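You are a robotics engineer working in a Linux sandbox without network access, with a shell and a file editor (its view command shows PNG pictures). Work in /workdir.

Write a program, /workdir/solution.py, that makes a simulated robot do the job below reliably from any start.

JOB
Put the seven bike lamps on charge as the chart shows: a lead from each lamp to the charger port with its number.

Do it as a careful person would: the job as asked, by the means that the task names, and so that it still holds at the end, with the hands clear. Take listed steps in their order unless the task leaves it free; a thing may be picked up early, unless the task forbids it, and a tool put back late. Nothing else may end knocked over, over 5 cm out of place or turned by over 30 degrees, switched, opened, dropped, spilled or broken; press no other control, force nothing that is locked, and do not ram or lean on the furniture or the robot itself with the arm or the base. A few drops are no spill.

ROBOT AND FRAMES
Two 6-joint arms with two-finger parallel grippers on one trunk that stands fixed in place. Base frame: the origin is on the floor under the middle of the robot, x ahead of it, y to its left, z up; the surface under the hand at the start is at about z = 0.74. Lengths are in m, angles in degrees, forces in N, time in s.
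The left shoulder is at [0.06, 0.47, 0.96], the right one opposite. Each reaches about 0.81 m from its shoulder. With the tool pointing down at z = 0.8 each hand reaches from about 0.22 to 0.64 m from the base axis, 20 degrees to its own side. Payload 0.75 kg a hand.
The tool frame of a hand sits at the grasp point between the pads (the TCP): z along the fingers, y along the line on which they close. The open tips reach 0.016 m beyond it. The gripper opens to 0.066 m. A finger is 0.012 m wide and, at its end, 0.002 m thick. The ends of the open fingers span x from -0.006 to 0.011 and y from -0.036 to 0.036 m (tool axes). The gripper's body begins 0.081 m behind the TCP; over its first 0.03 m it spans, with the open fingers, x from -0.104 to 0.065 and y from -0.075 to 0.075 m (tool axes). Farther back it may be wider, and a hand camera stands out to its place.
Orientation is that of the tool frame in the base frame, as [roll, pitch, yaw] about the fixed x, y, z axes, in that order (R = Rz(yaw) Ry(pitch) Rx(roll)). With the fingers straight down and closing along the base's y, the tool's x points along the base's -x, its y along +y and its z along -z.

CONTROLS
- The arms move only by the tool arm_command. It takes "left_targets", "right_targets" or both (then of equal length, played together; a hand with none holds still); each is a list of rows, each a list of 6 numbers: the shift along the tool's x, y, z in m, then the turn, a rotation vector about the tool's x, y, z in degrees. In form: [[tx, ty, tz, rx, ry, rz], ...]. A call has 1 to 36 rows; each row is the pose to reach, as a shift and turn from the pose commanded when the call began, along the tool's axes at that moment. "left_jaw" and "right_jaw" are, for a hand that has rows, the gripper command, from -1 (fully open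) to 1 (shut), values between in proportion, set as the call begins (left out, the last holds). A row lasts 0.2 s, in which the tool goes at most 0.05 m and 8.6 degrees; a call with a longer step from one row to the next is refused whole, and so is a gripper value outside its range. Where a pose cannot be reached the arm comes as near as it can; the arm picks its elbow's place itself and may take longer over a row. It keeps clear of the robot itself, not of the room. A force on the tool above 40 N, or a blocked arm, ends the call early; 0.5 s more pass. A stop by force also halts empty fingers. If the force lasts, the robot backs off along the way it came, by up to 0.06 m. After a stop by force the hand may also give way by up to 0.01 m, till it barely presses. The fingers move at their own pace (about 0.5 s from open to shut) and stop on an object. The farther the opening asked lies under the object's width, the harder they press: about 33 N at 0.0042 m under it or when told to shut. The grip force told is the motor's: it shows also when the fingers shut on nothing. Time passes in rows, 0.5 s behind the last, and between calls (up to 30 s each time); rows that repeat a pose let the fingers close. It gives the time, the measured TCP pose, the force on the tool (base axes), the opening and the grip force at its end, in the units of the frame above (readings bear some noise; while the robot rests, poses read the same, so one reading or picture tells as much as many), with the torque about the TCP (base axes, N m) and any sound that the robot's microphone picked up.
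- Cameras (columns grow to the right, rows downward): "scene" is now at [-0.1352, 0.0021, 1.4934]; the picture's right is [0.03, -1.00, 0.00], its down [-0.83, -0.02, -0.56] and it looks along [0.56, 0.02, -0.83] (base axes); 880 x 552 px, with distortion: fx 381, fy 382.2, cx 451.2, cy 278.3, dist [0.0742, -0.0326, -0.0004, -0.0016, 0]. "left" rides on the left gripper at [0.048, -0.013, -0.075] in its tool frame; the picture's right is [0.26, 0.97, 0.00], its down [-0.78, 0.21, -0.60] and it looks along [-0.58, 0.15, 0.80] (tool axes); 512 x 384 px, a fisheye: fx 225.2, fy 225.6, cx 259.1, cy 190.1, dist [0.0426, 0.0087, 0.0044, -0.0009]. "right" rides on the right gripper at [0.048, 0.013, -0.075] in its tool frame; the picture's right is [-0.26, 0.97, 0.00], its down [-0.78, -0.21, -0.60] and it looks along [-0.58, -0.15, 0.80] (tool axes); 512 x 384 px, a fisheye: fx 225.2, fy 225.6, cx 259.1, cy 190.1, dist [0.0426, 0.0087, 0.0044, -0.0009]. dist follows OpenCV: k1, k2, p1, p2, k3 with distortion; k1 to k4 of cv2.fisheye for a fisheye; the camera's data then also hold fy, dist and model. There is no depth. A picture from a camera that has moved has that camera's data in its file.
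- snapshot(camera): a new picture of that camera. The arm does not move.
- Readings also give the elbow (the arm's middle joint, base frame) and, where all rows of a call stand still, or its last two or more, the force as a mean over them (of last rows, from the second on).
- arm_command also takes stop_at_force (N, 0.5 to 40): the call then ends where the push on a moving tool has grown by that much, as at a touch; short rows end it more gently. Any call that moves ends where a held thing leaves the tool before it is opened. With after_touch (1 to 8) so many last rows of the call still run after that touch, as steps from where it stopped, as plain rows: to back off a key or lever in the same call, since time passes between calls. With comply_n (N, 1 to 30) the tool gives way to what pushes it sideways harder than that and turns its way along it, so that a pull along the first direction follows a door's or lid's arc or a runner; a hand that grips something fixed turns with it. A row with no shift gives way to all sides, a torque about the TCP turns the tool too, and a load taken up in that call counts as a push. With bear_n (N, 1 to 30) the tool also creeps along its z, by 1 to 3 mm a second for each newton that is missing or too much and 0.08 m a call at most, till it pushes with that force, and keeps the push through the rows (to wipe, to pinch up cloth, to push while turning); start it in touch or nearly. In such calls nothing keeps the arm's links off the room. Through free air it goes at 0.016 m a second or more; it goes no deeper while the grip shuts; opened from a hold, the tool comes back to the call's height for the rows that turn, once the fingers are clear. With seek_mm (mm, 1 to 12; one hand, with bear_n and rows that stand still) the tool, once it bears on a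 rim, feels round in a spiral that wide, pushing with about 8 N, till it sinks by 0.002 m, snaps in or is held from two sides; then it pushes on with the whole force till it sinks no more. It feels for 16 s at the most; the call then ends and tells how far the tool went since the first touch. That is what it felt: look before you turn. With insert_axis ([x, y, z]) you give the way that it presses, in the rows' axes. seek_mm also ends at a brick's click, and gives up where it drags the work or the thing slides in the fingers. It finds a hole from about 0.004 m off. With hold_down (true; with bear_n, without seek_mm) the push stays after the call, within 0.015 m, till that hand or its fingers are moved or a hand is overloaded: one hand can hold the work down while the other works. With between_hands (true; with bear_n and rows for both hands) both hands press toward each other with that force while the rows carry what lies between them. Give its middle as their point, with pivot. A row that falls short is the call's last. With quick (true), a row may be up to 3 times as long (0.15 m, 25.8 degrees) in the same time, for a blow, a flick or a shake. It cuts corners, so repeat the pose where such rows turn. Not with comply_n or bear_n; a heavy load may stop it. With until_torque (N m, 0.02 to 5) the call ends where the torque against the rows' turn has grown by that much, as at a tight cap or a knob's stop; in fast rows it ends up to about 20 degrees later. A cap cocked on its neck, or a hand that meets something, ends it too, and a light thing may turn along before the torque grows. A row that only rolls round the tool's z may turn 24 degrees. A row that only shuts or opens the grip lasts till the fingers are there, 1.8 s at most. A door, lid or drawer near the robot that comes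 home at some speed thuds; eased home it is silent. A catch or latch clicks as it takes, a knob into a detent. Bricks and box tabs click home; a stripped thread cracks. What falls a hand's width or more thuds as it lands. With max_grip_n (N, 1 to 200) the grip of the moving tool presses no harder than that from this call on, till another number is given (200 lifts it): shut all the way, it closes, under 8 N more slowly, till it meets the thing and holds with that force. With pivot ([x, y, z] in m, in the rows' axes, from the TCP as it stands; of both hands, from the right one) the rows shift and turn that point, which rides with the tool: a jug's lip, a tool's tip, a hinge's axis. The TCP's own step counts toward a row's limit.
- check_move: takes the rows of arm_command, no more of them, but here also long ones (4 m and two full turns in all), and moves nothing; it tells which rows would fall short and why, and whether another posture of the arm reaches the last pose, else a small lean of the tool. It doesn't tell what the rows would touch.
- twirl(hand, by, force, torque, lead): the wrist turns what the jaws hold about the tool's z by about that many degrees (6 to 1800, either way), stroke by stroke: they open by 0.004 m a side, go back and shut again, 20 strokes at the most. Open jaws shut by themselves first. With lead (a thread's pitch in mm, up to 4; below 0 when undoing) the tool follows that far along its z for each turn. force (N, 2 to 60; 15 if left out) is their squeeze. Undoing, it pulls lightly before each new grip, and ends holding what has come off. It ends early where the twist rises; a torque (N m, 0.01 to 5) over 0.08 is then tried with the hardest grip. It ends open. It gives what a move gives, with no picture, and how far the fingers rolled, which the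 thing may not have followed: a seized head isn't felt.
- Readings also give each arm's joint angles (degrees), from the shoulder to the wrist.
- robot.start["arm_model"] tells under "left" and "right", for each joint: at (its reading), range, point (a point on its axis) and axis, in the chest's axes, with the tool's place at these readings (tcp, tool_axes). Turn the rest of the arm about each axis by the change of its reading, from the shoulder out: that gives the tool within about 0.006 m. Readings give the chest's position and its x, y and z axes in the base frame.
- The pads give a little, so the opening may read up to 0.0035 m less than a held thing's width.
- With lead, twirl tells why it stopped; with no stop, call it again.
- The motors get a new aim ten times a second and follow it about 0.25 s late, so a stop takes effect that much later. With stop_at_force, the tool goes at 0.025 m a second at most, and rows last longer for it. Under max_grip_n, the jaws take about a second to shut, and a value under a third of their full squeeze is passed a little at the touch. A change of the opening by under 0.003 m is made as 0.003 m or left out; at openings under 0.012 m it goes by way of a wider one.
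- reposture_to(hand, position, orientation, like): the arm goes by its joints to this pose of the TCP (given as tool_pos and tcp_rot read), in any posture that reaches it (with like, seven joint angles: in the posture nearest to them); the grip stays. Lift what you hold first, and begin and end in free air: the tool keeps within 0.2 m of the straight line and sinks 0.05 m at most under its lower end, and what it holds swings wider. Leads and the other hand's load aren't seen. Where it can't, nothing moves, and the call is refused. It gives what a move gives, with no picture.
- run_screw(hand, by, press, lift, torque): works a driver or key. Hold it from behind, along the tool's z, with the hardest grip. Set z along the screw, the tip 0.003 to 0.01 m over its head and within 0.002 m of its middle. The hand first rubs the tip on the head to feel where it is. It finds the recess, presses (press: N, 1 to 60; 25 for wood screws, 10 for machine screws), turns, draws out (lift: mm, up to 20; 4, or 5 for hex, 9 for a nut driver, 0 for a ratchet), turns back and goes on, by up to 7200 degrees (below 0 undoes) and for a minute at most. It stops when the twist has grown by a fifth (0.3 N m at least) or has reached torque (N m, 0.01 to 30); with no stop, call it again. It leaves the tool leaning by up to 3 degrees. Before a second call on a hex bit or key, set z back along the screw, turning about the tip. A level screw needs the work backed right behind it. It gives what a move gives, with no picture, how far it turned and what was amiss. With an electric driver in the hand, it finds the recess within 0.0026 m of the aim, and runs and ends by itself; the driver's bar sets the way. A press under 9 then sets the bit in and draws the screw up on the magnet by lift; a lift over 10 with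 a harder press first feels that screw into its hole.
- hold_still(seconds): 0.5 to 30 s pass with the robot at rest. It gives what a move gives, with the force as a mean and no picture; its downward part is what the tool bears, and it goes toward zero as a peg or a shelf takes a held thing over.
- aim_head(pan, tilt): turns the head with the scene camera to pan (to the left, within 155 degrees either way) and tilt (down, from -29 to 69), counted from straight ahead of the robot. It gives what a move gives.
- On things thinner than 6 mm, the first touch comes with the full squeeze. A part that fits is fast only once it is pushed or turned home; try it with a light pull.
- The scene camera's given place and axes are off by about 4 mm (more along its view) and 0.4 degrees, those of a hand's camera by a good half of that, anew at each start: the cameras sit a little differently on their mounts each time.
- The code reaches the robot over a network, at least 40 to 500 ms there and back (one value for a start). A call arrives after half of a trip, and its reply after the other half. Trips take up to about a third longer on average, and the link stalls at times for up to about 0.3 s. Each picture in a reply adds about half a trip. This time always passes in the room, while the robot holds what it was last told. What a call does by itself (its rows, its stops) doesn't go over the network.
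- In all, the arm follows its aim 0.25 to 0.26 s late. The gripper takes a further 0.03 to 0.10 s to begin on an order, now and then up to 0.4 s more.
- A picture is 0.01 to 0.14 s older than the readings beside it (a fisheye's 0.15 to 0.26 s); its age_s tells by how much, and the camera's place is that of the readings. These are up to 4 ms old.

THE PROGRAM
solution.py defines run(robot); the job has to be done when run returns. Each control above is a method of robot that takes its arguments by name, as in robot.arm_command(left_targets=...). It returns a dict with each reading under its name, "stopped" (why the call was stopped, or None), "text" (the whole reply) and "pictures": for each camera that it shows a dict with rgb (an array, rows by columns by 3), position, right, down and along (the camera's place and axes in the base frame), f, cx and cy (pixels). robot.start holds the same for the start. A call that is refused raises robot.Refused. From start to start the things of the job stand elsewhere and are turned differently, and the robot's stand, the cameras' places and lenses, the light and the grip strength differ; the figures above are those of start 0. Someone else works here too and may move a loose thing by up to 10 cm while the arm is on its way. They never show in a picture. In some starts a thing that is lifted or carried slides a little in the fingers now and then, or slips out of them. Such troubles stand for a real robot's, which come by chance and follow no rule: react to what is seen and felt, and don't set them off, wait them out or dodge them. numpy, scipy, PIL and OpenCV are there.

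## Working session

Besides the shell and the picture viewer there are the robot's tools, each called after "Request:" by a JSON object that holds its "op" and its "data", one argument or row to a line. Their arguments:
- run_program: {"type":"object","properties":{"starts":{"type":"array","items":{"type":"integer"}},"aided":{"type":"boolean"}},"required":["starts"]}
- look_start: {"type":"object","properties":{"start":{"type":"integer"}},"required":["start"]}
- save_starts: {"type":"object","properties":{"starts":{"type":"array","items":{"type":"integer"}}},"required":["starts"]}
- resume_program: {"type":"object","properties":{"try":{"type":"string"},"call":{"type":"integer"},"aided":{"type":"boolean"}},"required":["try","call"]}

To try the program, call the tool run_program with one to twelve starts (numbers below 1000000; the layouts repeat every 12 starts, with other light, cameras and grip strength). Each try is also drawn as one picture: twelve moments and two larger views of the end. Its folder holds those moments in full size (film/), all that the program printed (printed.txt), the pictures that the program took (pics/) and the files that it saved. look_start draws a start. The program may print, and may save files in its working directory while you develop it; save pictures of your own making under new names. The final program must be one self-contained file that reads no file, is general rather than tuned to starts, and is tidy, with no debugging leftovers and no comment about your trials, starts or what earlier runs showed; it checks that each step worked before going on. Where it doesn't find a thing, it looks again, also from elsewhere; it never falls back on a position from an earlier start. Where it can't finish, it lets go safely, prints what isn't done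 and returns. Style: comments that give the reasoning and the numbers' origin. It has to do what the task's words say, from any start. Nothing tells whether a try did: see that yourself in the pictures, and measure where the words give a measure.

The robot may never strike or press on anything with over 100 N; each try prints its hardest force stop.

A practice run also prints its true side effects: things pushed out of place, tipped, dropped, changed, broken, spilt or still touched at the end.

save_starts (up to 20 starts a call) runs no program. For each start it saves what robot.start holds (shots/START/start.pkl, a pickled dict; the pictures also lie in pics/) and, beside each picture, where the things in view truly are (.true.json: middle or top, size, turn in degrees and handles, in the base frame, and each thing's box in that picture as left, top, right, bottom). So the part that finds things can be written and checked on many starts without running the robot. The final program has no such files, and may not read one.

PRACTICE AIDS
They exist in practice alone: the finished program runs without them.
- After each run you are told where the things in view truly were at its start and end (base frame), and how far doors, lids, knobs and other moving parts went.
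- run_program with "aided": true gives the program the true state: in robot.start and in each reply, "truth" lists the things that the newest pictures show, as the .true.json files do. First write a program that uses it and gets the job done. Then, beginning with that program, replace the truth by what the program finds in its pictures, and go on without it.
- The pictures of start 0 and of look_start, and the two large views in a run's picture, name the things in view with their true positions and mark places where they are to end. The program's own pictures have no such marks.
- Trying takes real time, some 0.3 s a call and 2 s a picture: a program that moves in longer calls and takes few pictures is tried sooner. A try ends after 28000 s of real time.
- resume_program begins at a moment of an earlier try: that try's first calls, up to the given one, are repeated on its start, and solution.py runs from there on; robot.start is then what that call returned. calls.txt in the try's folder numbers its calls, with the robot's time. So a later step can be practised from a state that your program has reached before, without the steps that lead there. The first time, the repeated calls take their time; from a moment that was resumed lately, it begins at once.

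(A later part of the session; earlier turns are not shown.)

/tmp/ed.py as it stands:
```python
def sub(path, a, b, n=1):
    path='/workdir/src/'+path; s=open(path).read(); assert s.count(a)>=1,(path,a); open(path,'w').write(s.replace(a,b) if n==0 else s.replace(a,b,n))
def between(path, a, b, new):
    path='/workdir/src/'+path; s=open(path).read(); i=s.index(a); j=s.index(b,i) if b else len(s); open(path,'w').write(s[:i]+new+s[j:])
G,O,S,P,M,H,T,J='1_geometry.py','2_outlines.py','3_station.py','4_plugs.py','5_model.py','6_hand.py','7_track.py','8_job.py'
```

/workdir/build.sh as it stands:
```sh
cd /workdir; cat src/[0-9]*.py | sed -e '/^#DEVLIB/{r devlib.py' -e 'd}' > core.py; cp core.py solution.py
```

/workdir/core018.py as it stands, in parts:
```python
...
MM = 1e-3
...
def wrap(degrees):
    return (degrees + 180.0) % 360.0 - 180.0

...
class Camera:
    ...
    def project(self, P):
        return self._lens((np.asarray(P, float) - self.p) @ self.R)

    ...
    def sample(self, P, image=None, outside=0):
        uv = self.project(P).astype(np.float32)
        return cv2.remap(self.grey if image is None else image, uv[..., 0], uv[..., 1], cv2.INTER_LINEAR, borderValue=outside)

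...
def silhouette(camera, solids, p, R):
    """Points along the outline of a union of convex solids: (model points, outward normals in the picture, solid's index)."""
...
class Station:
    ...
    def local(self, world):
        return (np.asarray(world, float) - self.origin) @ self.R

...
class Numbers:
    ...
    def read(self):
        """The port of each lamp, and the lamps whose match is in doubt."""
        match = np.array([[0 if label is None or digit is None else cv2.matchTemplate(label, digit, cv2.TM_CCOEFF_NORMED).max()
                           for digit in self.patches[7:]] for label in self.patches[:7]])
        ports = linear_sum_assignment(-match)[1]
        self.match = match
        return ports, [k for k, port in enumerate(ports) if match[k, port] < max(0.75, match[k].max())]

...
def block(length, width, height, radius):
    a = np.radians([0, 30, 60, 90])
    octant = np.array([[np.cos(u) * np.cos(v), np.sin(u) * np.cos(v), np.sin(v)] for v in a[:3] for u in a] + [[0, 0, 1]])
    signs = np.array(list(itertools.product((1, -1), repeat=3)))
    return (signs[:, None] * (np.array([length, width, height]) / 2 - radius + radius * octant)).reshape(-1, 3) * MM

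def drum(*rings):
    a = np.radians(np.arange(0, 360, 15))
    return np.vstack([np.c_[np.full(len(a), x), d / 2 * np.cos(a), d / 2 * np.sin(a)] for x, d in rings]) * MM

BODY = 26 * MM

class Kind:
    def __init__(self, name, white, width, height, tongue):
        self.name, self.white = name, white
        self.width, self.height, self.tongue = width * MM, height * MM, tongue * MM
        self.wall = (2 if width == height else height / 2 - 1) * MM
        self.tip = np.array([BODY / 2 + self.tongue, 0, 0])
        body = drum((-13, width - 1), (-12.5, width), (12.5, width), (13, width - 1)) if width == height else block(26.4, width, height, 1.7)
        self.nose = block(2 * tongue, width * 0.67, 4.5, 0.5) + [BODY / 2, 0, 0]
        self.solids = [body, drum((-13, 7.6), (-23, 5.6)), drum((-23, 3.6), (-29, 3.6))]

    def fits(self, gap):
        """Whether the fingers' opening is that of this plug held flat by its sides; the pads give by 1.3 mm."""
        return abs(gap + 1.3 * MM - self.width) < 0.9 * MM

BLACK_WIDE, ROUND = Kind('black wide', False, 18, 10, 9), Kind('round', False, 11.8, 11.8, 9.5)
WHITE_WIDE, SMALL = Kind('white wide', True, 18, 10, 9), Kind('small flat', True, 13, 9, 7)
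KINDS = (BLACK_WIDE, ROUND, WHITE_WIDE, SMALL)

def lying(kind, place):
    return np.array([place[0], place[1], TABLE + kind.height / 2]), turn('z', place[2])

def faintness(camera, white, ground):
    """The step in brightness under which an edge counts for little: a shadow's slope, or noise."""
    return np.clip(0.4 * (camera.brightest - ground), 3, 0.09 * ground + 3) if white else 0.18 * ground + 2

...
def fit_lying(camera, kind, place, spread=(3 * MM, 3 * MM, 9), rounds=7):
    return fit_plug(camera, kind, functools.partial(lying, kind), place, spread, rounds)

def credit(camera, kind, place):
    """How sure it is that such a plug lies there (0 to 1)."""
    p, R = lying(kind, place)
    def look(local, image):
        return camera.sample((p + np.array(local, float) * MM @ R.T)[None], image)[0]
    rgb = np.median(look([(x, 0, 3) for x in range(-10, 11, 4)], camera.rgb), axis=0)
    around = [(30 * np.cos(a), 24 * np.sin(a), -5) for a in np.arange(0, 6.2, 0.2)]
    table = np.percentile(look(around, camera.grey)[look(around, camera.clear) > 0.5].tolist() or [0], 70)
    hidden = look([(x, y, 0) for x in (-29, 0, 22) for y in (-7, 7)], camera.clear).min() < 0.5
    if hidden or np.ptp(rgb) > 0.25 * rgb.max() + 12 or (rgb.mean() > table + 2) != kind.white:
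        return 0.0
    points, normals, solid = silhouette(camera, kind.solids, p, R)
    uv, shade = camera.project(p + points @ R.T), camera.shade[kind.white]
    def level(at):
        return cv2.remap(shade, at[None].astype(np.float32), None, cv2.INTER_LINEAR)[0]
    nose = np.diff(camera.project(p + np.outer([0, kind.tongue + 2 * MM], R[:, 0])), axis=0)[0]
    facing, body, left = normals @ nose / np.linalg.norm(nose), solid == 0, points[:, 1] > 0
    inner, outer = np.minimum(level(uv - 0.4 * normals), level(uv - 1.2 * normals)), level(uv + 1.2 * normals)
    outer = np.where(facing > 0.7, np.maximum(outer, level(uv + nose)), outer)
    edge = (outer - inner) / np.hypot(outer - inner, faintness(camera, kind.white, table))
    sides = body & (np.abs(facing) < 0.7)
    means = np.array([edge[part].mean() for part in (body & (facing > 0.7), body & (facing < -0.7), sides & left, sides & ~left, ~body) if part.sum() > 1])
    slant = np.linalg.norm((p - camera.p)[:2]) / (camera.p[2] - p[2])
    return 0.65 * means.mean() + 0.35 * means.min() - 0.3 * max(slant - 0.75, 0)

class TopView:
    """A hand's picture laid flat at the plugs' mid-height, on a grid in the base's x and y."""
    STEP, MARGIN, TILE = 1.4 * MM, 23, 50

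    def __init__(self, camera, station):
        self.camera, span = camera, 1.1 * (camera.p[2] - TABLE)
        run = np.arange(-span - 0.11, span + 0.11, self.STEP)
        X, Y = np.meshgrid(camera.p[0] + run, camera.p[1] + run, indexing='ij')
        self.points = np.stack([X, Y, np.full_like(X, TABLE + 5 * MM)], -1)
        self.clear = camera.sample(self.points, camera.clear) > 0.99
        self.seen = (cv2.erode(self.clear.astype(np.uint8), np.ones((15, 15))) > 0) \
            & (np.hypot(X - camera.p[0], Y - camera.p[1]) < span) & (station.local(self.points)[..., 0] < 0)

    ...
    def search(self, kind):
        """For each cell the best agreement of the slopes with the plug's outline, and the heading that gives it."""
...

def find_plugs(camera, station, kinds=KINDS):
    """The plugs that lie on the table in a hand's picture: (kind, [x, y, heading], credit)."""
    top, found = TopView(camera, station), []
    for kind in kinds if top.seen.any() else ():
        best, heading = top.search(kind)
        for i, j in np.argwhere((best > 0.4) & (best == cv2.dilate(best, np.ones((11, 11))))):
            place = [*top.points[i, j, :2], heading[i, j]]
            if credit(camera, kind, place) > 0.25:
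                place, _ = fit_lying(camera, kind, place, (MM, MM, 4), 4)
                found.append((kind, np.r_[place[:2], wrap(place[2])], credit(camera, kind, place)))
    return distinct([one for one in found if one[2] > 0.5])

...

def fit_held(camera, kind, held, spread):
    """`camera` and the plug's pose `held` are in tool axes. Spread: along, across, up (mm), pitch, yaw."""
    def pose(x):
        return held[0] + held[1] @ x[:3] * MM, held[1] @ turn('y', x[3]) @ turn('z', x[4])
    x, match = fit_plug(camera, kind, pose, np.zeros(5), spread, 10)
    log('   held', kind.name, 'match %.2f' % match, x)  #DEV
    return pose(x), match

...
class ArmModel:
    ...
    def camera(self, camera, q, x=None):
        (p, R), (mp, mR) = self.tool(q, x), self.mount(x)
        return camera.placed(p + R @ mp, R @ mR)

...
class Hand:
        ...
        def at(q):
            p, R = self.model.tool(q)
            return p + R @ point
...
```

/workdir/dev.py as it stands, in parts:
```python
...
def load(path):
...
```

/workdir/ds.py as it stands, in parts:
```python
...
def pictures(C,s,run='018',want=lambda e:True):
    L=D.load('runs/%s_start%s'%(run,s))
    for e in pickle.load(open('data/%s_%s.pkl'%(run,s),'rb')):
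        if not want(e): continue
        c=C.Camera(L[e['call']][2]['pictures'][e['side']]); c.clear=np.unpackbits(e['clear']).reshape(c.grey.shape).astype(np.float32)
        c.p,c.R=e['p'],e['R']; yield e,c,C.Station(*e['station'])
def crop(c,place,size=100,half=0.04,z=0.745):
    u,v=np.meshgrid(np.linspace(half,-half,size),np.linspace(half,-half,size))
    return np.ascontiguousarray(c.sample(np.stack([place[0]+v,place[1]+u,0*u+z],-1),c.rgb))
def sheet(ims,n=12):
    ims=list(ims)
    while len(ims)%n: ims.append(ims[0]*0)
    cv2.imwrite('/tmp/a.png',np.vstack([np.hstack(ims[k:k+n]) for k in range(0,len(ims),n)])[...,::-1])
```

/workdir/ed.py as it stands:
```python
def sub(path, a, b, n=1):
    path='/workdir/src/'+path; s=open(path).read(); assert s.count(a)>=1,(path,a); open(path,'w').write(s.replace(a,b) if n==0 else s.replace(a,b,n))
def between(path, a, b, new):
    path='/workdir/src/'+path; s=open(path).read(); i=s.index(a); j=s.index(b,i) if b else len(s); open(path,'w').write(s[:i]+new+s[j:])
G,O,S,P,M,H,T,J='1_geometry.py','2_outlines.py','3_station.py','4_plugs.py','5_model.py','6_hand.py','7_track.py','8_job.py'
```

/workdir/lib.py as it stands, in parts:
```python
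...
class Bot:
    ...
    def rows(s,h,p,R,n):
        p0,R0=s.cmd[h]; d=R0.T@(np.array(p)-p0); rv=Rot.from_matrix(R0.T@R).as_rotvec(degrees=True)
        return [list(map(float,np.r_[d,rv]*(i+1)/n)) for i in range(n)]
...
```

View /tmp/a.png

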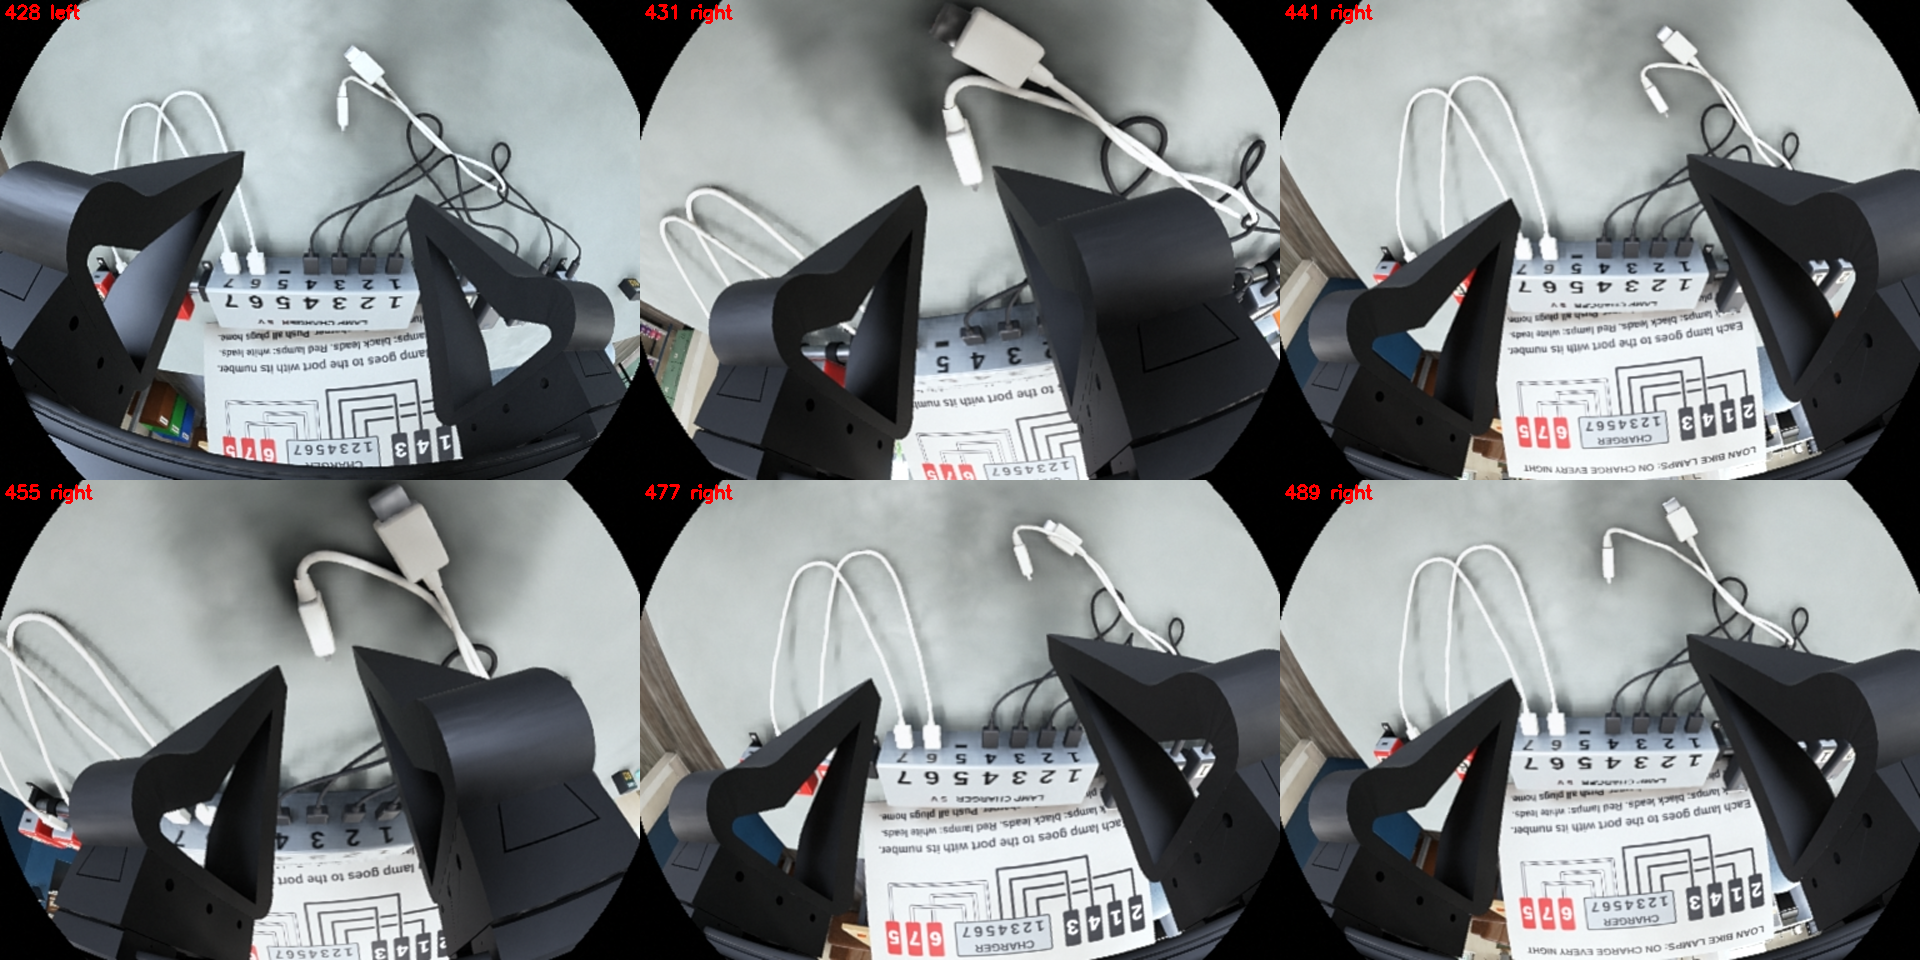

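```bash
cd /workdir && cat sm.py; python sm.py 018 'small flat' | cut -c1-330
```

```text
import sys,glob,re
for d in sorted(glob.glob('runs/%s_*'%sys.argv[1])):
    on=False; buf=[]
    for l in open(d+'/log.txt'):
        l=l.rstrip()
        if '== connect' in l or 'ROOM' in l or l[5:].startswith('CHECK'):
            if any('PROBE' in b or 'SEEK' in b for b in buf): print(d[-2:],' | '.join(buf))
            on=sys.argv[2] in l and 'connect' in l; buf=[re.search(r'socket \d+',l)[0][7:]] if on else []
        elif on:
            if 'see' in l[:12]: 
                t='see'+re.search(r'\[.*?\]',l)[0]
                if buf[-1].startswith('see') : buf[-1]=t
                else: buf.append(t)
            elif 'held' in l[:14]: h=re.search(r'match (\S+)',l)[1]
            elif re.search('PROBE|SEEK|DRIVE|regrip|pull|again',l): buf.append(re.sub(r'\s+',' ',re.sub(r'\] \[.*','] ',l[5:].strip())))
            elif 'sitting' in l: buf.append('sit'+re.sub(r'\s+',' ',l.split('match')[1]))
    if any('PROBE' in b or 'SEEK' in b for b in buf): print(d[-2:],' | '.join(buf))
66 12 | see[ 2.1  1.1 -1.2] | PROBE no [-1.4 0.6 0.7] 3.7s | DRIVE 12 no [-5.1 0.1 3.3]  | DRIVE 16 no [-6.2 -0. 4.4]  | see[-4.1 -0.2  3. ] | sit 0.96 [ 4.6 -0. 0. -1. 0.1] | regrip gap 11.9 [ 1.4 -0. 11.3] | DRIVE 12 no [-5.7 -0.8 7.6]  | sit 0.93 [ 7.4 1.3 -0.1 -1.3 -5.9] | regrip gap 0.0 [ 3.9 -0. 11.9] | sit 0.95 [ 7.5 1.2 
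66 13 | see[ 1.8  1.3 -0. ] | PROBE no [-4.1 -0. -0.1] 3.7s | DRIVE 12 snap [-8.3 -0.4 0.1]  | sit 0.96 [-0.1 0.1 0. -0.8 -0.3]
67 11 | see[ 2.   2.5 -0.1] | STOP right stopped in row 3 (right hand): it sank and bears again, or is held from two sides; the commanded pose is now t | SEEK snap [-7.2 -0.5 0.7] 5.7s | sit 0.96 [ 0.2 0.1 0. -0.9 0. ]
67 12 | see[ 1.7  2.4 -0.5] | STOP right stopped in row 3 (right hand): it sank and bears again, or is held from two sides; the commanded pose is now t | SEEK snap [-7. -0.7 1.8] 7.1s | sit 0.96 [ 0.3 0.1 0. -0.9 0.2]
67 13 | see[1.6 1.9 0.5] | STOP right stopped in row 3 (right hand): it sank and bears again, or is held from two sides; the commanded pose is now t | SEEK snap [-7.2 -0.6 2.1] 9.2s | sit 0.96 [ 0.9 -0.1 0. -0.9 0.3]
68 11 | see[ 2.   1.5 -0.5] | PROBE no [-3. -0.6 0.5] 4.0s | DRIVE 12 snap [-7. -0.9 0.2]  | sit 0.96 [ 0.6 0. 0. -0.9 -0.1]
68 12 | see[ 1.4  1.7 -0.1] | PROBE no [-2.1 0.2 0.1] 4.1s | DRIVE 12 snap [-7.6 -1.2 0.2]  | sit 0.97 [ 0.6 0. 0. -0.9 0.3]
68 13 | see[ 2.   1.5 -0.7] | PROBE no [-1.4 0.6 0.3] 4.0s | DRIVE 12 snap [-6.4 -0.3 0.3]  | sit 0.97 [ 0.5 0.1 0. -0.9 0.3]
69 12 | see[2.6 2.  0.1] | SEEK no [-3.4 0. 2.9] 19.7s | see[-3.4 -0.4  1.9] | DRIVE 12 no [-5.1 -0.4 5.4]  | see[-4.5 -0.3  2.7] | sit 0.95 [ 5.1 0.2 -0. -1.3 -0.6] | regrip gap 12.0 [-0.4 -0. 15.1] | DRIVE 12 no [-4.4 -0. 6.8]  | sit 0.95 [ 6.5 0.4 -0. -1.5 -1.6] | regrip gap 0.0 [-1. 0. 13.3] | sit 0.96 [ 6.5 0.4 -0. -1.4 -0.
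69 11 | see[2.  2.3 0.4] | SEEK no [-2. -0.6 1.4] 19.8s | see[-2.  -0.7  1.1] | DRIVE 12 no [-4.1 -0.7 5.7]  | see[-3.1 -0.8  4.5] | sit 0.87 [ 5.3 0.3 -0. -1.2 -1. ] | regrip gap 12.0 [ 4. -0. 11.5] | DRIVE 12 no [-4.9 -0.5 7.5]  | sit 0.79 [ 7.6 0.6 -0.3 -2.2 -3.3] | regrip gap 0.0 [ 3.8 0. 11.8] | sit 0.88 [ 8.1 0.4 -0.2 -1.6
70 11 | see[2.9 1.3 0.1] | PROBE no [-1.9 -0.9 0.3] 3.5s | DRIVE 12 snap [-6.7 -1.1 1. ]  | sit 0.96 [ 0.6 0.1 0. -1. -0.2]
70 12 | see[1.8 1.  0.3] | PROBE no [-1.6 -0.5 0.1] 3.5s | DRIVE 12 snap [-7.1 -0.6 0.7]  | sit 0.96 [ 0.3 0.2 0. -0.9 -0.3]
70 13 | see[ 2.3  1.7 -1.6] | PROBE no [-1.5 0. -0.3] 3.5s | DRIVE 12 snap [-7.3 -0.3 0.2]  | sit 0.97 [-0.3 -0.2 0. -0.9 -0. ]
71 12 | see[2.6 2.2 0.3] | STOP right stopped in row 3 (right hand): it sank and bears again, or is held from two sides; the commanded pose is now t | SEEK snap [-7.8 -0.4 1.9] 14.4s | sit 0.96 [-0. 0.1 0. -0.9 0. ]
71 13 | see[1.5 2.9 0.2] | SEEK no [-1.1 1.5 4.5] 18.5s | see[-0.8  1.4  4.6] | pull 1 [7.5 4.2 9.8] | see[ 2.7  1.8 -0.2] | PROBE no [-2.1 0.2 2. ] 3.4s | see[-1.8  0.4  2. ] | pull 1 [8.5 3.7 6.5] | see[1.6 1.5 0.9] | STOP right stopped in row 3 (right hand): it sank and bears again, or is held from two sides; the commanded po
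71 12 | see[ 3.   1.1 -1.2] | SEEK snap [-6.4 -0.5 0.2] 18.5s | sit 0.97 [ 0.5 0.1 -0. -0.9 -0.7]
72 11 | see[ 1.1  0.8 -0.9] | PROBE no [-1. -0.8 -0.7] 4.1s | DRIVE 12 snap [-6.6 0.8 -1. ]  | sit 0.96 [ 0.4 -0.2 0. -0.9 0.9]
72 12 | see[ 1.9  1.3 -1.3] | PROBE no [-1.9 -0.5 -1. ] 4.2s | DRIVE 12 no [-6. 0.4 3.2]  | DRIVE 16 no [-7. 0.4 4.4]  | see[-4.9  0.2  3.2] | sit 0.96 [ 4.5 0.1 -0. -1. 0.2] | regrip gap 11.9 [ 5.6 0. 12. ] | DRIVE 12 no [-4.5 1. 4.5]  | sit 0.97 [ 5.2 0.2 -0. -1.1 -0.2] | regrip gap 11.9 [ 4.8 0. 11.8] | DRIVE 12 no [-4.9 0.7 
72 13 | see[ 2.2 -2.5 -0.5] | again [ 1.5 -2. -0.6] | PROBE no [-4.6 -2.2 1.2] 3.8s | see[-2.4 -7.4  1.6] | pull 1 [ 7. -5.2 4.9] | see[ 2.5  0.8 -0.5] | again [ 2.2 1.3 -0.5] | SEEK no [-8.2 0.7 0.7] 18.8s | see[-5.3  0.4  0.4] | DRIVE 12 no [-5.6 1.2 0.9]  | DRIVE 16 no [-5.6 1.3 0.9]  | DRIVE 20 no [-5.8 1.6 0.9]  | DRIVE 24 
73 11 | see[ 2.4  1.6 -0.2] | SEEK no [-2.5 0.5 -0.6] 18.6s | see[-2.3  0.2 -0.3] | DRIVE 12 snap [-7. 1.6 -0.4]  | sit 0.96 [ 0. 0.2 0. -0.8 0.3]
73 12 | see[ 1.3  2.3 -0.3] | STOP right stopped in row 3 (right hand): it sank and bears again, or is held from two sides; the commanded pose is now t | SEEK snap [-6.4 0.3 0.8] 6.5s | sit 0.96 [ 0.4 0.2 0. -1. 0. ]
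73 13 | see[ 1.6  2.1 -0.6] | STOP right stopped in row 3 (right hand): it sank and bears again, or is held from two sides; the commanded pose is now t | SEEK snap [-6.6 1. 0.3] 3.6s | sit 0.96 [-0.1 -0.4 0. -0.8 0.8]
74 11 | see[ 2.4  1.2 -0.9] | PROBE no [-0.4 -0.9 0.1] 3.6s | DRIVE 12 snap [-6.3 0.8 0. ]  | sit 0.96 [ 0.4 -0.2 0. -0.9 1. ]
74 12 | see[2.6 2.3 0.6] | PROBE no [-1.8 0.2 0.3] 3.6s | DRIVE 12 snap [-7.1 0.6 3.2]  | sit 0.96 [ 1.4 0.2 -0. -1. -0.3]
74 13 | see[ 1.9  1.9 -0.4] | PROBE no [-2.3 0.5 -0. ] 3.7s | DRIVE 12 snap [-6.7 0.9 0.5]  | sit 0.97 [ 0.3 -0.4 0. -0.9 0.4]
75 11 | see[2.3 1.4 0.5] | STOP right stopped in row 3 (right hand): it sank and bears again, or is held from two sides; the commanded pose is now t | SEEK snap [-6.8 -0.3 1. ] 16.0s | sit 0.94 [ 0.1 0.2 0. -0.9 0.1]
75 12 | see[ 1.9  1.8 -0.6] | STOP right stopped in row 3 (right hand): it sank and bears again, or is held from two sides; the commanded pose is now t | SEEK snap [-7.1 -0.8 1.3] 3.4s | sit 0.95 [-0. 0.4 0. -0.9 -0.4]
75 13 | see[ 2.7  1.9 -0.2] | SEEK snap [-5.7 0. 1. ] 18.5s | sit 0.96 [ 0.5 -0.6 0. -0.8 0.7]
76 11 | see[ 2.1  1.1 -0.4] | PROBE no [-2.6 -0.4 0.1] 4.4s | DRIVE 12 snap [-6.7 0. -0.2]  | sit 0.95 [ 0.6 -0.4 0. -0.9 1.7]
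76 12 | see[ 1.3  1.3 -1.1] | PROBE no [-2.1 -0. -0.5] 4.4s | DRIVE 12 snap [-7.3 -0.3 -0. ]  | sit 0.96 [ 0.4 0. 0. -0.9 0.3]
77 11 | see[ 1.9  2.1 -0.5] | SEEK no [-3.4 0.5 0.9] 19.3s | see[-3.1  0.1  0.8] | DRIVE 12 snap [-6.8 0.7 0.1]  | sit 0.96 [ 0.5 0.4 0. -0.9 -1.9]
77 12 | see[ 1.7  1.7 -0.8] | STOP right stopped in row 3 (right hand): it sank and bears again, or is held from two sides; the commanded pose is now t | SEEK snap [-6.6 0.2 0.1] 8.6s | sit 0.95 [ 0.2 -0.1 0. -0.8 0.8]
77 13 | see[ 2.1  2.  -0.5] | STOP right stopped in row 3 (right hand): it sank and bears again, or is held from two sides; the commanded pose is now t | SEEK snap [-6.8 0.2 0.4] 5.0s | sit 0.97 [ 0.2 -0.3 0. -0.8 0.4]
```

```bash
cd /workdir && (python sm.py 018 'round'; python sm.py 018 'wide') | grep "DRIVE 12 no" | sed -e 's/STOP [a-z]* stopped in row \([0-9]*\) ([a-z ]*):\([^|]\{0,25\}\)[^|]*/STOP\1\2/g' | cut -c1-620
```

```text
66 8 | see[ 2.1 -2.2 -0.8] | PROBE no [-2.9 -0.3 -0.1] 3.6s | DRIVE 12 no [-7.7 -0. 2.8]  | DRIVE 16 no [-10.3 0.3 2.8]  | DRIVE 20 no [-11.5 0.3 2.9]  | DRIVE 24 no [-11.5 0.5 2.9]  | see[-9.   0.   1.7] | sit 0.74 [ 2.3 0.1 0. -1.3 0.6] | regrip gap 10.3 [ 1.9 -0. 10.1] | DRIVE 12 no [-9.1 0.2 1.6]  | DRIVE 16 snap [-12.2 0.4 1.5]  | sit 0.78 [ 0.1 0.3 0. -1. -0.1]
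70 8 | see[ 2.7 -1.9  0.3] | PROBE no [-3.6 0.3 0.4] 3.4s | DRIVE 12 no [-8.9 0.1 3.1]  | DRIVE 16 snap [-11.8 -0. 2.3]  | sit 0.80 [ 0.9 0.2 0. -1.1 0.1]
70 10 | see[ 2.  -0.9 -1.3] | PROBE no [-3. 0.2 -0.8] 3.6s | DRIVE 12 no [-8.1 -0. 2. ]  | DRIVE 16 no [-11.7 -0.3 2.1]  | DRIVE 20 no [-12.2 -0.4 2.5]  | DRIVE 24 no [-12.1 -0.4 2.6]  | see[-8.6 -0.3  1.3] | sit 0.78 [ 2.4 -0. 0.1 -1. -0.1] | regrip gap 10.6 [ 3.8 -0. 11.5] | DRIVE 12 snap [-10.2 -0.3 0.1]  | sit 0.80 [ 0.2 -0. 0. -1. -0.2]
70 9 | see[ 2.1 -0.2 -0.4] | PROBE no [-3.4 0.4 -0.4] 3.5s | DRIVE 12 no [-8. 0.1 3.7]  | DRIVE 16 no [-10.4 0.3 4.2]  | see[-7.4  0.6  4.4] | sit 0.73 [ 4.3 -0.5 -0.1 -1.7 0.3] | regrip gap 10.3 [ 3.1 -0. 9.3] | DRIVE 12 no [-8.3 -0.3 3.4]  | DRIVE 16 no [-10.7 -0.1 4. ]  | sit 0.76 [ 4.9 -0.1 -0. -1.2 -1. ] | regrip gap 10.3 [ 2.8 0. 11. ] | DRIVE 12 no [-7.8 -0. 3.7]  | DRIVE 16 no [-9.9 -0.1 4.2]  | sit 0.75 [ 5.5 -0.3 -0.1 -1.6 0.7] | regrip gap 10.3 [ 4.8 0. 11.2] | DRIVE 12 no [-9.6 -0.1 2.7]  | DRIVE 16 no [-12.1 -0. 2.7]  | DRIVE 20 no [-12.1 -0.2 2.7]  | DRIVE 24 no [-12.2 -0.1 2.7]  | sit 0.75 [ 4.4 -0
70 9 | see[ 1.6  0.4 -0. ] | again [ 1.3 0.1 -0. ] | PROBE no [-3.3 0.7 0.1] 3.3s | DRIVE 12 no [-8.9 0.4 1.8]  | DRIVE 16 snap [-11.3 0.2 1.3]  | sit 0.80 [ 0.1 -0.3 0. -1. 0.2]
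72 10 | see[ 2.3 -1.6 -0.8] | PROBE no [-5.1 -0. 0.8] 4.3s | DRIVE 12 no [-8. -0. 2.5]  | DRIVE 16 snap [-11.3 -0.1 1.7]  | sit 0.78 [ 0.3 0.3 0. -1.2 -0.1]
74 9 | see[ 3.2 -2.  -0.5] | PROBE no [-3.8 -0.7 -0.2] 3.6s | DRIVE 12 no [-6.6 -0.9 5.2]  | see[-4.6 -0.7 -0.2] | sit 0.74 [ 5.5 0.2 -0. -1.3 1. ] | regrip gap 10.3 [ 3.4 0. 11.5] | DRIVE 12 no [-6.2 0. 2.6]  | DRIVE 16 no [-8.8 0.1 3.3]  | DRIVE 20 snap [-13.7 -0.1 2.1]  | sit 0.77 [ 0.4 -0. 0. -1.1 0.5]
76 10 | see[ 2.3 -0.8 -0.6] | PROBE no [-2.7 0.5 0.4] 4.4s | DRIVE 12 no [-8.3 0.1 2.9]  | DRIVE 16 snap [-12. 0.3 2.1]  | sit 0.82 [ 0.1 0.2 0. -1. -0.4]
67 4 | see[ 3.1  2.4 -0.7] | PROBE no [-1.3 -0.4 0.6] 3.9s | DRIVE 12 no [-5.1 -0.3 1.8]  | DRIVE 16 no [-6.9 -0.2 2. ]  | DRIVE 20 no [-7.4 -0.3 2.3]  | DRIVE 24 no [-6.8 -0.8 1.8]  | see[-6.7 -0.7  1.3] | sit 0.90 [ 3.9 0.5 0. -1. -0.2] | regrip gap 16.9 [ 7.4 -0. 15.5] | DRIVE 12 no [-7.8 -0.5 1.7]  | DRIVE 16 no [-9. -0.8 2. ]  | DRIVE 20 no [-9.4 -0.6 2. ]  | DRIVE 24 no [-8.7 -1.4 2. ]  | sit 0.94 [ 3.9 0.7 0. -1. -1. ] | regrip gap 16.9 [ 3.3 -0. 11.2] | DRIVE 12 no [-6.3 -0.9 1. ]  | DRIVE 16 snap [-9.1 -0.5 0.8]  | sit 0.98 [ 0.3 0.1 0. -0.7 0.3]
69 6 | see[ 0.9  2.1 -0.8] | PROBE no [-2.3 -1. -0.1] 4.7s | DRIVE 12 no [-5.4 -0.6 0.5]  | DRIVE 16 snap [-8.9 -0.5 -0.1]  | sit 0.96 [ 0.8 -0.3 0. -0.9 0.6]
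71 6 | see[ 1.7  2.  -0.7] | PROBE no [-1.4 -1.2 0.4] 3.5s | DRIVE 12 no [-5.7 -1.6 3. ]  | DRIVE 16 no [-6.6 -1.6 3.4]  | DRIVE 20 snap [-11.4 -1.4 2.7]  | sit 0.98 [ 1.5 0.1 -0. -1.1 -0.4]
73 6 | see[ 2.7  1.3 -0.8] | PROBE no [-0.9 -0.2 0.6] 3.7s | DRIVE 12 no [-5.4 1.2 8.8]  | see[-5.   0.1  8.8] | pull 1 [-4.7 -0.1 8. ] | pull 6 [-4.4 -0.1 7.4] | pull 12 [ 28. -16.8 17.3] | see[ 2.9  2.1 -0.3] | SEEK no [-2.9 -3.9 3.9] 19.1s | see[-0.5 -5.   3.2] | pull 1 [10.9 -6.7 7.1] | see[ 1.8  1.3 -1.1] | PROBE no [-0.2 -4.9 1.2] 3.7s | see[ 0.4 -6.5  4.2] | pull 1 [11.2 -8.2 6.1] | see[2.3 1.  0.5] | SEEK no [-5.5 1.6 2. ] 18.8s | see[-4.5  0.8  1.6] | sit 0.96 [ 4.2 -0.4 0. -0.9 1.1] | regrip gap 16.6 [-0.6 0. 12.3] | DRIVE 12 no [-7.3 1.3 3.1]  | DRIVE 16 snap [-10.3 1.8 2.4]  | sit 0.97 [ 0.8 0.1 0. -0
77 3 | see[-0.  -2.3 -1.3] | again [-0. -2.2 -1. ] | PROBE no [-2. 0.7 -1.1] 3.8s | DRIVE 12 no [-7. 0.6 -0.6]  | DRIVE 16 no [-7.6 0.7 -0.3]  | DRIVE 20 snap [-8.5 0.5 0.5]  | sit 0.51 [ 1.8 1.7 0. -1.1 -3.3]
77 5 | see[ 0.9  1.2 -3. ] | again [ 0.5 0.3 -3. ] | PROBE no [-1.8 -0.2 0.8] 3.7s | DRIVE 12 no [-6.8 0.5 3.5]  | DRIVE 16 snap [-11.7 0.7 2. ]  | sit 0.97 [ 0.5 -0.1 0. -0.9 0.1]
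```

```bash
cd /workdir && cat > /tmp/e1.py <<'EOF'
from ed import *
between(P,'class Kind:','def lying','''class Kind:
    def __init__(self, name, white, width, height, tongue):
        self.name, self.white = name, white
        self.width, self.height, self.tongue = width * MM, height * MM, tongue * MM
        self.wall = (2 if width == height else height / 2 - 1) * MM
        self.tip = np.array([BODY / 2 + self.tongue, 0, 0])
        body = drum((-13, width - 1), (-12.5, width), (12.5, width), (13, width - 1)) if width == height else block(26.4, width, height, 1.7)
        self.nose = block(2 * tongue, width * 0.67, 4.5, 0.5) + [BODY / 2, 0, 0]
        self.solids = [body, drum((-13, 7.6), (-23, 5.6)), drum((-23, 3.6), (-29, 3.6))]
        self.on_edge = Kind(name, white, height, width, tongue) if width > height else None

    def fits(self, gap):
        """Whether the fingers' opening is that of this plug held by its sides; the pads give by 1.3 mm."""
        return abs(gap + 1.3 * MM - self.width) < 0.9 * MM

BLACK_WIDE, ROUND = Kind('black wide', False, 18, 10, 9), Kind('round', False, 11.8, 11.8, 9.5)
WHITE_WIDE, SMALL = Kind('white wide', True, 18, 10, 9), Kind('small flat', True, 13, 9, 7)
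KINDS = (BLACK_WIDE, ROUND, WHITE_WIDE, SMALL)
MATE = {BLACK_WIDE: ROUND, ROUND: BLACK_WIDE, WHITE_WIDE: SMALL, SMALL: WHITE_WIDE}

''')
between(P,'def credit','class TopView','''def table_level(camera, image, p, R):
    """The table's brightness round a plug, with the black cables that cross there left out."""
    around = p + np.array([(30 * np.cos(a), 24 * np.sin(a), -5) for a in np.arange(0, 6.2, 0.2)]) * MM @ R.T
    ring = np.r_[camera.sample(around[None], image)[camera.sample(around[None], camera.clear) > 0.5], 1]
    return np.percentile(ring[ring >= 0.7 * np.percentile(ring, 85)], 60)

def surface(camera, kind, place):
    """What a plug's surface adds to the credit of its outline: bare table between two cables has that outline too."""
    (p, R), level, half = lying(kind, place), np.abs(camera.shade[kind.white]), kind.width / 2 - 2.5 * MM
    table = table_level(camera, level, p, R)
    body = camera.sample(p + np.array([[(x * MM, y, 0) for y in np.linspace(-half, half, 5)] for x in range(-10, 11, 2)]) @ R.T, level)
    tail = np.median(camera.sample(p + np.outer(np.arange(-27, -13, 2) * MM, R[:, 0])[None], level))
    if kind.white:
        body, tail = (np.array([np.percentile(body, 25), tail]) - table) / faintness(camera, True, table)
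        return -np.clip(0.35 * (1.6 - body), 0, 0.5) - np.clip(0.2 * (0.8 - tail), 0, 0.15)
    uneven = np.abs(np.diff(body, axis=0)).mean() / table
    return np.clip(0.11 - 6.8 * uneven, -0.2, 0.06) - 0.5 * np.clip(min(np.median(body), tail) / table - 0.6, 0, 1)

def credit(camera, kind, place):
    """How sure it is that such a plug lies there (0 to 1)."""
    p, R = lying(kind, place)
    def look(local, image):
        return camera.sample((p + np.array(local, float) * MM @ R.T)[None], image)[0]
    rgb, table = np.median(look([(x, 0, 3) for x in range(-10, 11, 4)], camera.rgb), axis=0), table_level(camera, camera.grey, p, R)
    hidden = look([(x, y, 0) for x in (-29, 0, 22) for y in (-7, 7)], camera.clear).min() < 0.5
    if hidden or np.ptp(rgb) > 0.25 * rgb.max() + 12 or (rgb.mean() > table + 2) != kind.white:
        return 0.0
    points, normals, solid = silhouette(camera, kind.solids, p, R)
    uv, shade = camera.project(p + points @ R.T), camera.shade[kind.white]
    def level(at):
        return cv2.remap(shade, at[None].astype(np.float32), None, cv2.INTER_LINEAR)[0]
    nose = np.diff(camera.project(p + np.outer([0, kind.tongue + 2 * MM], R[:, 0])), axis=0)[0]
    facing, body, left = normals @ nose / np.linalg.norm(nose), solid == 0, points[:, 1] > 0
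    inner, outer = np.minimum(level(uv - 0.4 * normals), level(uv - 1.2 * normals)), level(uv + 1.2 * normals)
    outer = np.where(facing > 0.7, np.maximum(outer, level(uv + nose)), outer)
    edge = (outer - inner) / np.hypot(outer - inner, faintness(camera, kind.white, table))
    sides = body & (np.abs(facing) < 0.7)
    means = np.array([edge[part].mean() for part in (body & (facing > 0.7), body & (facing < -0.7), sides & left, sides & ~left, ~body) if part.sum() > 1])
    slant = np.linalg.norm((p - camera.p)[:2]) / (camera.p[2] - p[2])
    return 0.65 * means.mean() + 0.35 * means.min() - 0.3 * max(slant - 0.75, 0) + surface(camera, kind, place)

''')
sub(P,"(station.local(self.points)[..., 0] < 0)","(station.local(self.points)[..., 0] < 0) & (X > 0.19)")
between(P,'def find_plugs','def fit_held','''Sighting = collections.namedtuple('Sighting', 'kind place credit')

def sighting(camera, kind, place, on_edge=False):
    """A plug fitted near `place`. One on its edge is rare and gets less credit."""
    shape = kind.on_edge if on_edge else kind
    place, _ = fit_lying(camera, shape, place, (1.3 * MM, 1.3 * MM, 4), 4)
    return Sighting(kind, np.r_[place[:2], wrap(place[2])], credit(camera, shape, place) - 0.08 * on_edge)

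def find_plugs(camera, station):
    """The plugs that lie on the table in a hand's picture, each read as both kinds of its colour."""
    top, found = TopView(camera, station), []
    for kind in KINDS if top.seen.any() else ():
        best, heading = top.search(kind)
        for i, j in np.argwhere((best > 0.4) & (best == cv2.dilate(best, np.ones((11, 11))))):
            place = [*top.points[i, j, :2], heading[i, j]]
            if credit(camera, kind, place) > 0.15:
                found.append(sighting(camera, kind, place))
    found += [sighting(camera, MATE[one.kind], one.place) for one in distinct(found) if one.credit > 0.5]
    return [one for one in found if one.credit > 0.5]

def gather(found):
    """Sightings grouped by the thing that they are of, the best first. Half a wide plug passes for a narrow one, so width counts."""
    things = []
    for one in sorted(found, key=lambda one: -one.credit - 8 * one.kind.width):
        thing = next((thing for thing in things if np.linalg.norm(one.place[:2] - thing[0].place[:2]) < 11 * MM), None)
        if thing:
            thing.append(one)
        else:
            things.append([one])
    return things

def distinct(found):
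    return [thing[0] for thing in gather(found)]

''')
EOF
python /tmp/e1.py && sh build.sh && cat det.py && cat dump.py | head -40
```

```text
"""det.py starts: all hypotheses of the old detector on the views -> data/det_S.pkl"""
import sys,pickle,numpy as np,ds,core018 as C,copy
real=C.distinct
for s in sys.argv[1:]:
    out=[]; seen=[]
    for e,c,st in ds.pictures(C,s,want=lambda e:any(t.startswith('view') for t in e['lines'])):
        key=[t for t in e['lines'] if t.startswith('view')][0][:17]
        if any(k==key and e['call']-n<70 for k,n in seen): continue
        seen.append((key,e['call']))
        C.distinct=lambda f:f
        f=C.find_plugs(c,st)
        for k,p,cr in f: out.append(dict(start=s,call=e['call'],kind=k.name,place=p,credit=cr))
    pickle.dump(out,open('data/det_%s.pkl'%s,'wb')); print(s,len(seen),len(out),flush=True)
"""dump.py run starts : calibrate afresh over a record and keep the cameras -> data/RUN_S.pkl"""
import sys,os,pickle,re,types,dev as D,numpy as np,cv2
import core018 as C
run=sys.argv[1]
for s in sys.argv[2:]:
    d='runs/%s_start%s'%(run,s); L=D.load(d); log=open(d+'/log.txt').read().split('\n')
    lines={}
    for l in log:
        if l[:4].strip().isdigit(): lines.setdefault(int(l[:4]),[]).append(l[5:].strip())
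    start=L[0][2]; station=None
    M={side:C.ArmModel(side,start) for side in('left','right')}
    for side,m in M.items(): m.see_fingers(C.Camera(start['pictures'][side]),start[side+'_finger_gap'])
    reply=start; seated=set(); out=[]; n={'left':0,'right':0}; cur=None
    for i,(name,k,r,_) in enumerate(L):
        if name=='arm_command' and not isinstance(r,str):
            for side,m in M.items():
                if side+'_targets' in k: m.moved(0.98*np.exp(-np.abs(C.inverse(side,*C.read_pose(r,side))-C.inverse(side,*C.read_pose(reply,side))).max()/25))
            reply=r
        elif name=='snapshot':
            side=k['camera']; raw=C.Camera(r['pictures'][side])
            if side=='scene':
                if station is None: station=C.find_station(raw)[0]
            else:
                m=M[side]; q=m.joints_of(raw); raw.clear=C.open_view(raw.placed(*m.mount()),reply[side+'_finger_gap'])
                txt=lines.get(i,[]); skip=list(seated)+([cur] if any('sitting' in t or 'see' in t for t in txt) else [])
                n[side]+=len(m.register(raw,q,station,skip,1 if n[side]>28 else 2 if n[side] else 9))
                c=m.camera(raw,q)
                out.append(dict(call=i,side=side,p=c.p,R=c.R,clear=np.packbits(c.clear>0.5),lines=txt,seated=set(seated),station=(*station.origin[:2],station.heading)))
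        for t in lines.get(i,[]):
            mm=re.search(r'== connect .* socket (\d+)',t)
            if mm: cur=int(mm[1])
            if t.startswith('sitting'): seated.add(int(re.search(r'(\d+) match',t)[1]))
    pickle.dump(out,open('data/%s_%s.pkl'%(run,s),'wb')); print(s,len(out),flush=True)
```

```bash
cd /workdir && cat > hv.py <<'EOF'
import re,pickle,numpy as np,ds,core as C
MM=1e-3; K={k.name:k for k in C.KINDS}; rows=[]
for s in range(66,78):
    log=open('runs/018_start%d/log.txt'%s).read().split('\n')
    for e,c,st in ds.pictures(C,s,want=lambda e:any(t.startswith('hover') for t in e['lines'])):
        t=[t for t in e['lines'] if t.startswith('hover')][0]
        kind=[k for n,k in K.items() if n in t][0]
        d,at=[np.array(a.split(),float) for a in re.search(r'match \S+ \[(.*?)\] at \[(.*?)\]',t).groups()]
        place=(at-d)*[MM,MM,1]
        n=[i for i,l in enumerate(log) if l[5:].strip()==t][0]; gap=None
        for l in log[n+1:n+8]:
            if ' take ' in l: gap=float(l.split()[-1]); break
            if 'connect' in l or 'shift' in l or 'view' in l: break
        r=dict(s=s,call=e['call'],kind=kind.name,gap=gap,crop=ds.crop(c,place,90,0.036))
        for name,shape in (('flat',kind),('edge',kind.on_edge)):
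            if shape:
                p,m=max((C.fit_lying(c,shape,place,(k*MM,k*MM,2*k),9) for k in (1.5,3.5)),key=lambda f:f[1]); r[name]=(m,C.surface(c,shape,p))
            else: r[name]=(0,0)
        rows.append(r)
pickle.dump(rows,open('data/hv.pkl','wb'))
EOF
time python hv.py && cat > hv2.py <<'EOF'
import pickle,numpy as np,core as C,ds,cv2
R=pickle.load(open('data/hv.pkl','rb')); K={k.name:k for k in C.KINDS}
def cls(r):
    k=K[r['kind']]; g=r['gap']
    if g is None: return 'none'
    if k.fits(g*1e-3): return 'ok'
    if k.on_edge and k.on_edge.fits(g*1e-3): return 'edge'
    return 'other'
for kind in K:
    for c in('ok','edge','other','none'):
        l=[r for r in R if r['kind']==kind and cls(r)==c]
        if l: print(kind,c,len(l),'flat',np.percentile([r['flat'][0] for r in l],[0,10,50,90,100]).round(2).tolist(),'surf',np.percentile([r['flat'][1] for r in l],[0,10,50,90,100]).round(2).tolist(),'edge-flat',np.percentile([sum(r['edge'])-sum(r['flat']) for r in l],[0,10,50,90,100]).round(2).tolist())
l=sorted([r for r in R if sum(r['flat'])<0.68],key=lambda r:-max(sum(r['flat']),sum(r['edge'])))
ims=[]
for r in l[:140]:
    im=cv2.copyMakeBorder(r['crop'],24,0,1,1,cv2.BORDER_CONSTANT,value=(255,255,255)); cv2.putText(im,'%s %d%+d g%s'%(r['kind'][0],r['flat'][0]*100,r['flat'][1]*100,r['gap']),(1,10),0,0.33,(200,0,0),1); cv2.putText(im,'e %d%+d'%(r['edge'][0]*100,r['edge'][1]*100),(1,21),0,0.33,(0,0,200),1); ims.append(im)
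print(len(l)); ds.sheet(ims,20)
EOF
python hv2.py
```

```text
black wide ok 70 flat [0.5, 0.67, 0.77, 0.83, 0.85] surf [-0.18, -0.11, -0.04, 0.01, 0.04] edge-flat [-0.56, -0.43, -0.33, -0.22, -0.07]
black wide other 3 flat [0.58, 0.58, 0.58, 0.68, 0.7] surf [-0.2, -0.17, -0.04, -0.02, -0.02] edge-flat [-0.28, -0.25, -0.15, -0.14, -0.14]
black wide none 12 flat [0.26, 0.27, 0.42, 0.63, 0.71] surf [-0.25, -0.24, -0.11, -0.01, 0.01] edge-flat [-0.26, -0.13, 0.05, 0.27, 0.29]
round ok 63 flat [0.5, 0.72, 0.79, 0.84, 0.86] surf [-0.2, -0.05, 0.0, 0.04, 0.06] edge-flat [-0.91, -0.87, -0.79, -0.71, -0.3]
round other 4 flat [0.59, 0.59, 0.62, 0.67, 0.69] surf [-0.15, -0.11, -0.01, 0.02, 0.03] edge-flat [-0.7, -0.69, -0.61, -0.48, -0.45]
round none 20 flat [0.2, 0.43, 0.45, 0.62, 0.67] surf [-0.2, -0.2, -0.11, 0.03, 0.06] edge-flat [-0.67, -0.65, -0.33, -0.23, 0.0]
white wide ok 58 flat [0.69, 0.85, 0.96, 0.97, 0.99] surf [-0.41, -0.0, -0.0, 0.0, 0.0] edge-flat [-0.93, -0.45, -0.39, -0.31, 0.2]
white wide other 40 flat [0.51, 0.56, 0.81, 0.94, 0.98] surf [-0.65, -0.45, -0.04, 0.0, 0.0] edge-flat [-0.64, -0.41, -0.27, 0.07, 0.37]
white wide none 35 flat [0.23, 0.42, 0.83, 0.96, 0.97] surf [-0.65, -0.63, -0.12, -0.0, 0.0] edge-flat [-0.8, -0.49, -0.37, 0.0, 0.31]
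small flat ok 74 flat [0.66, 0.88, 0.95, 0.97, 0.98] surf [-0.45, -0.02, -0.0, -0.0, 0.0] edge-flat [-0.33, -0.31, -0.26, -0.18, 0.24]
small flat edge 43 flat [0.54, 0.57, 0.62, 0.88, 0.91] surf [-0.35, -0.13, 0.0, -0.0, 0.0] edge-flat [-0.28, -0.19, 0.24, 0.38, 0.44]
small flat other 24 flat [0.53, 0.55, 0.68, 0.84, 0.95] surf [-0.65, -0.65, -0.48, -0.0, 0.0] edge-flat [-0.29, -0.22, -0.06, 0.08, 0.26]
small flat none 46 flat [0.14, 0.3, 0.44, 0.95, 0.98] surf [-0.65, -0.65, -0.5, -0.0, 0.0] edge-flat [-0.34, -0.25, 0.01, 0.15, 0.4]
185
real	0m21.470s
user	0m19.474s
sys	0m1.866s
```

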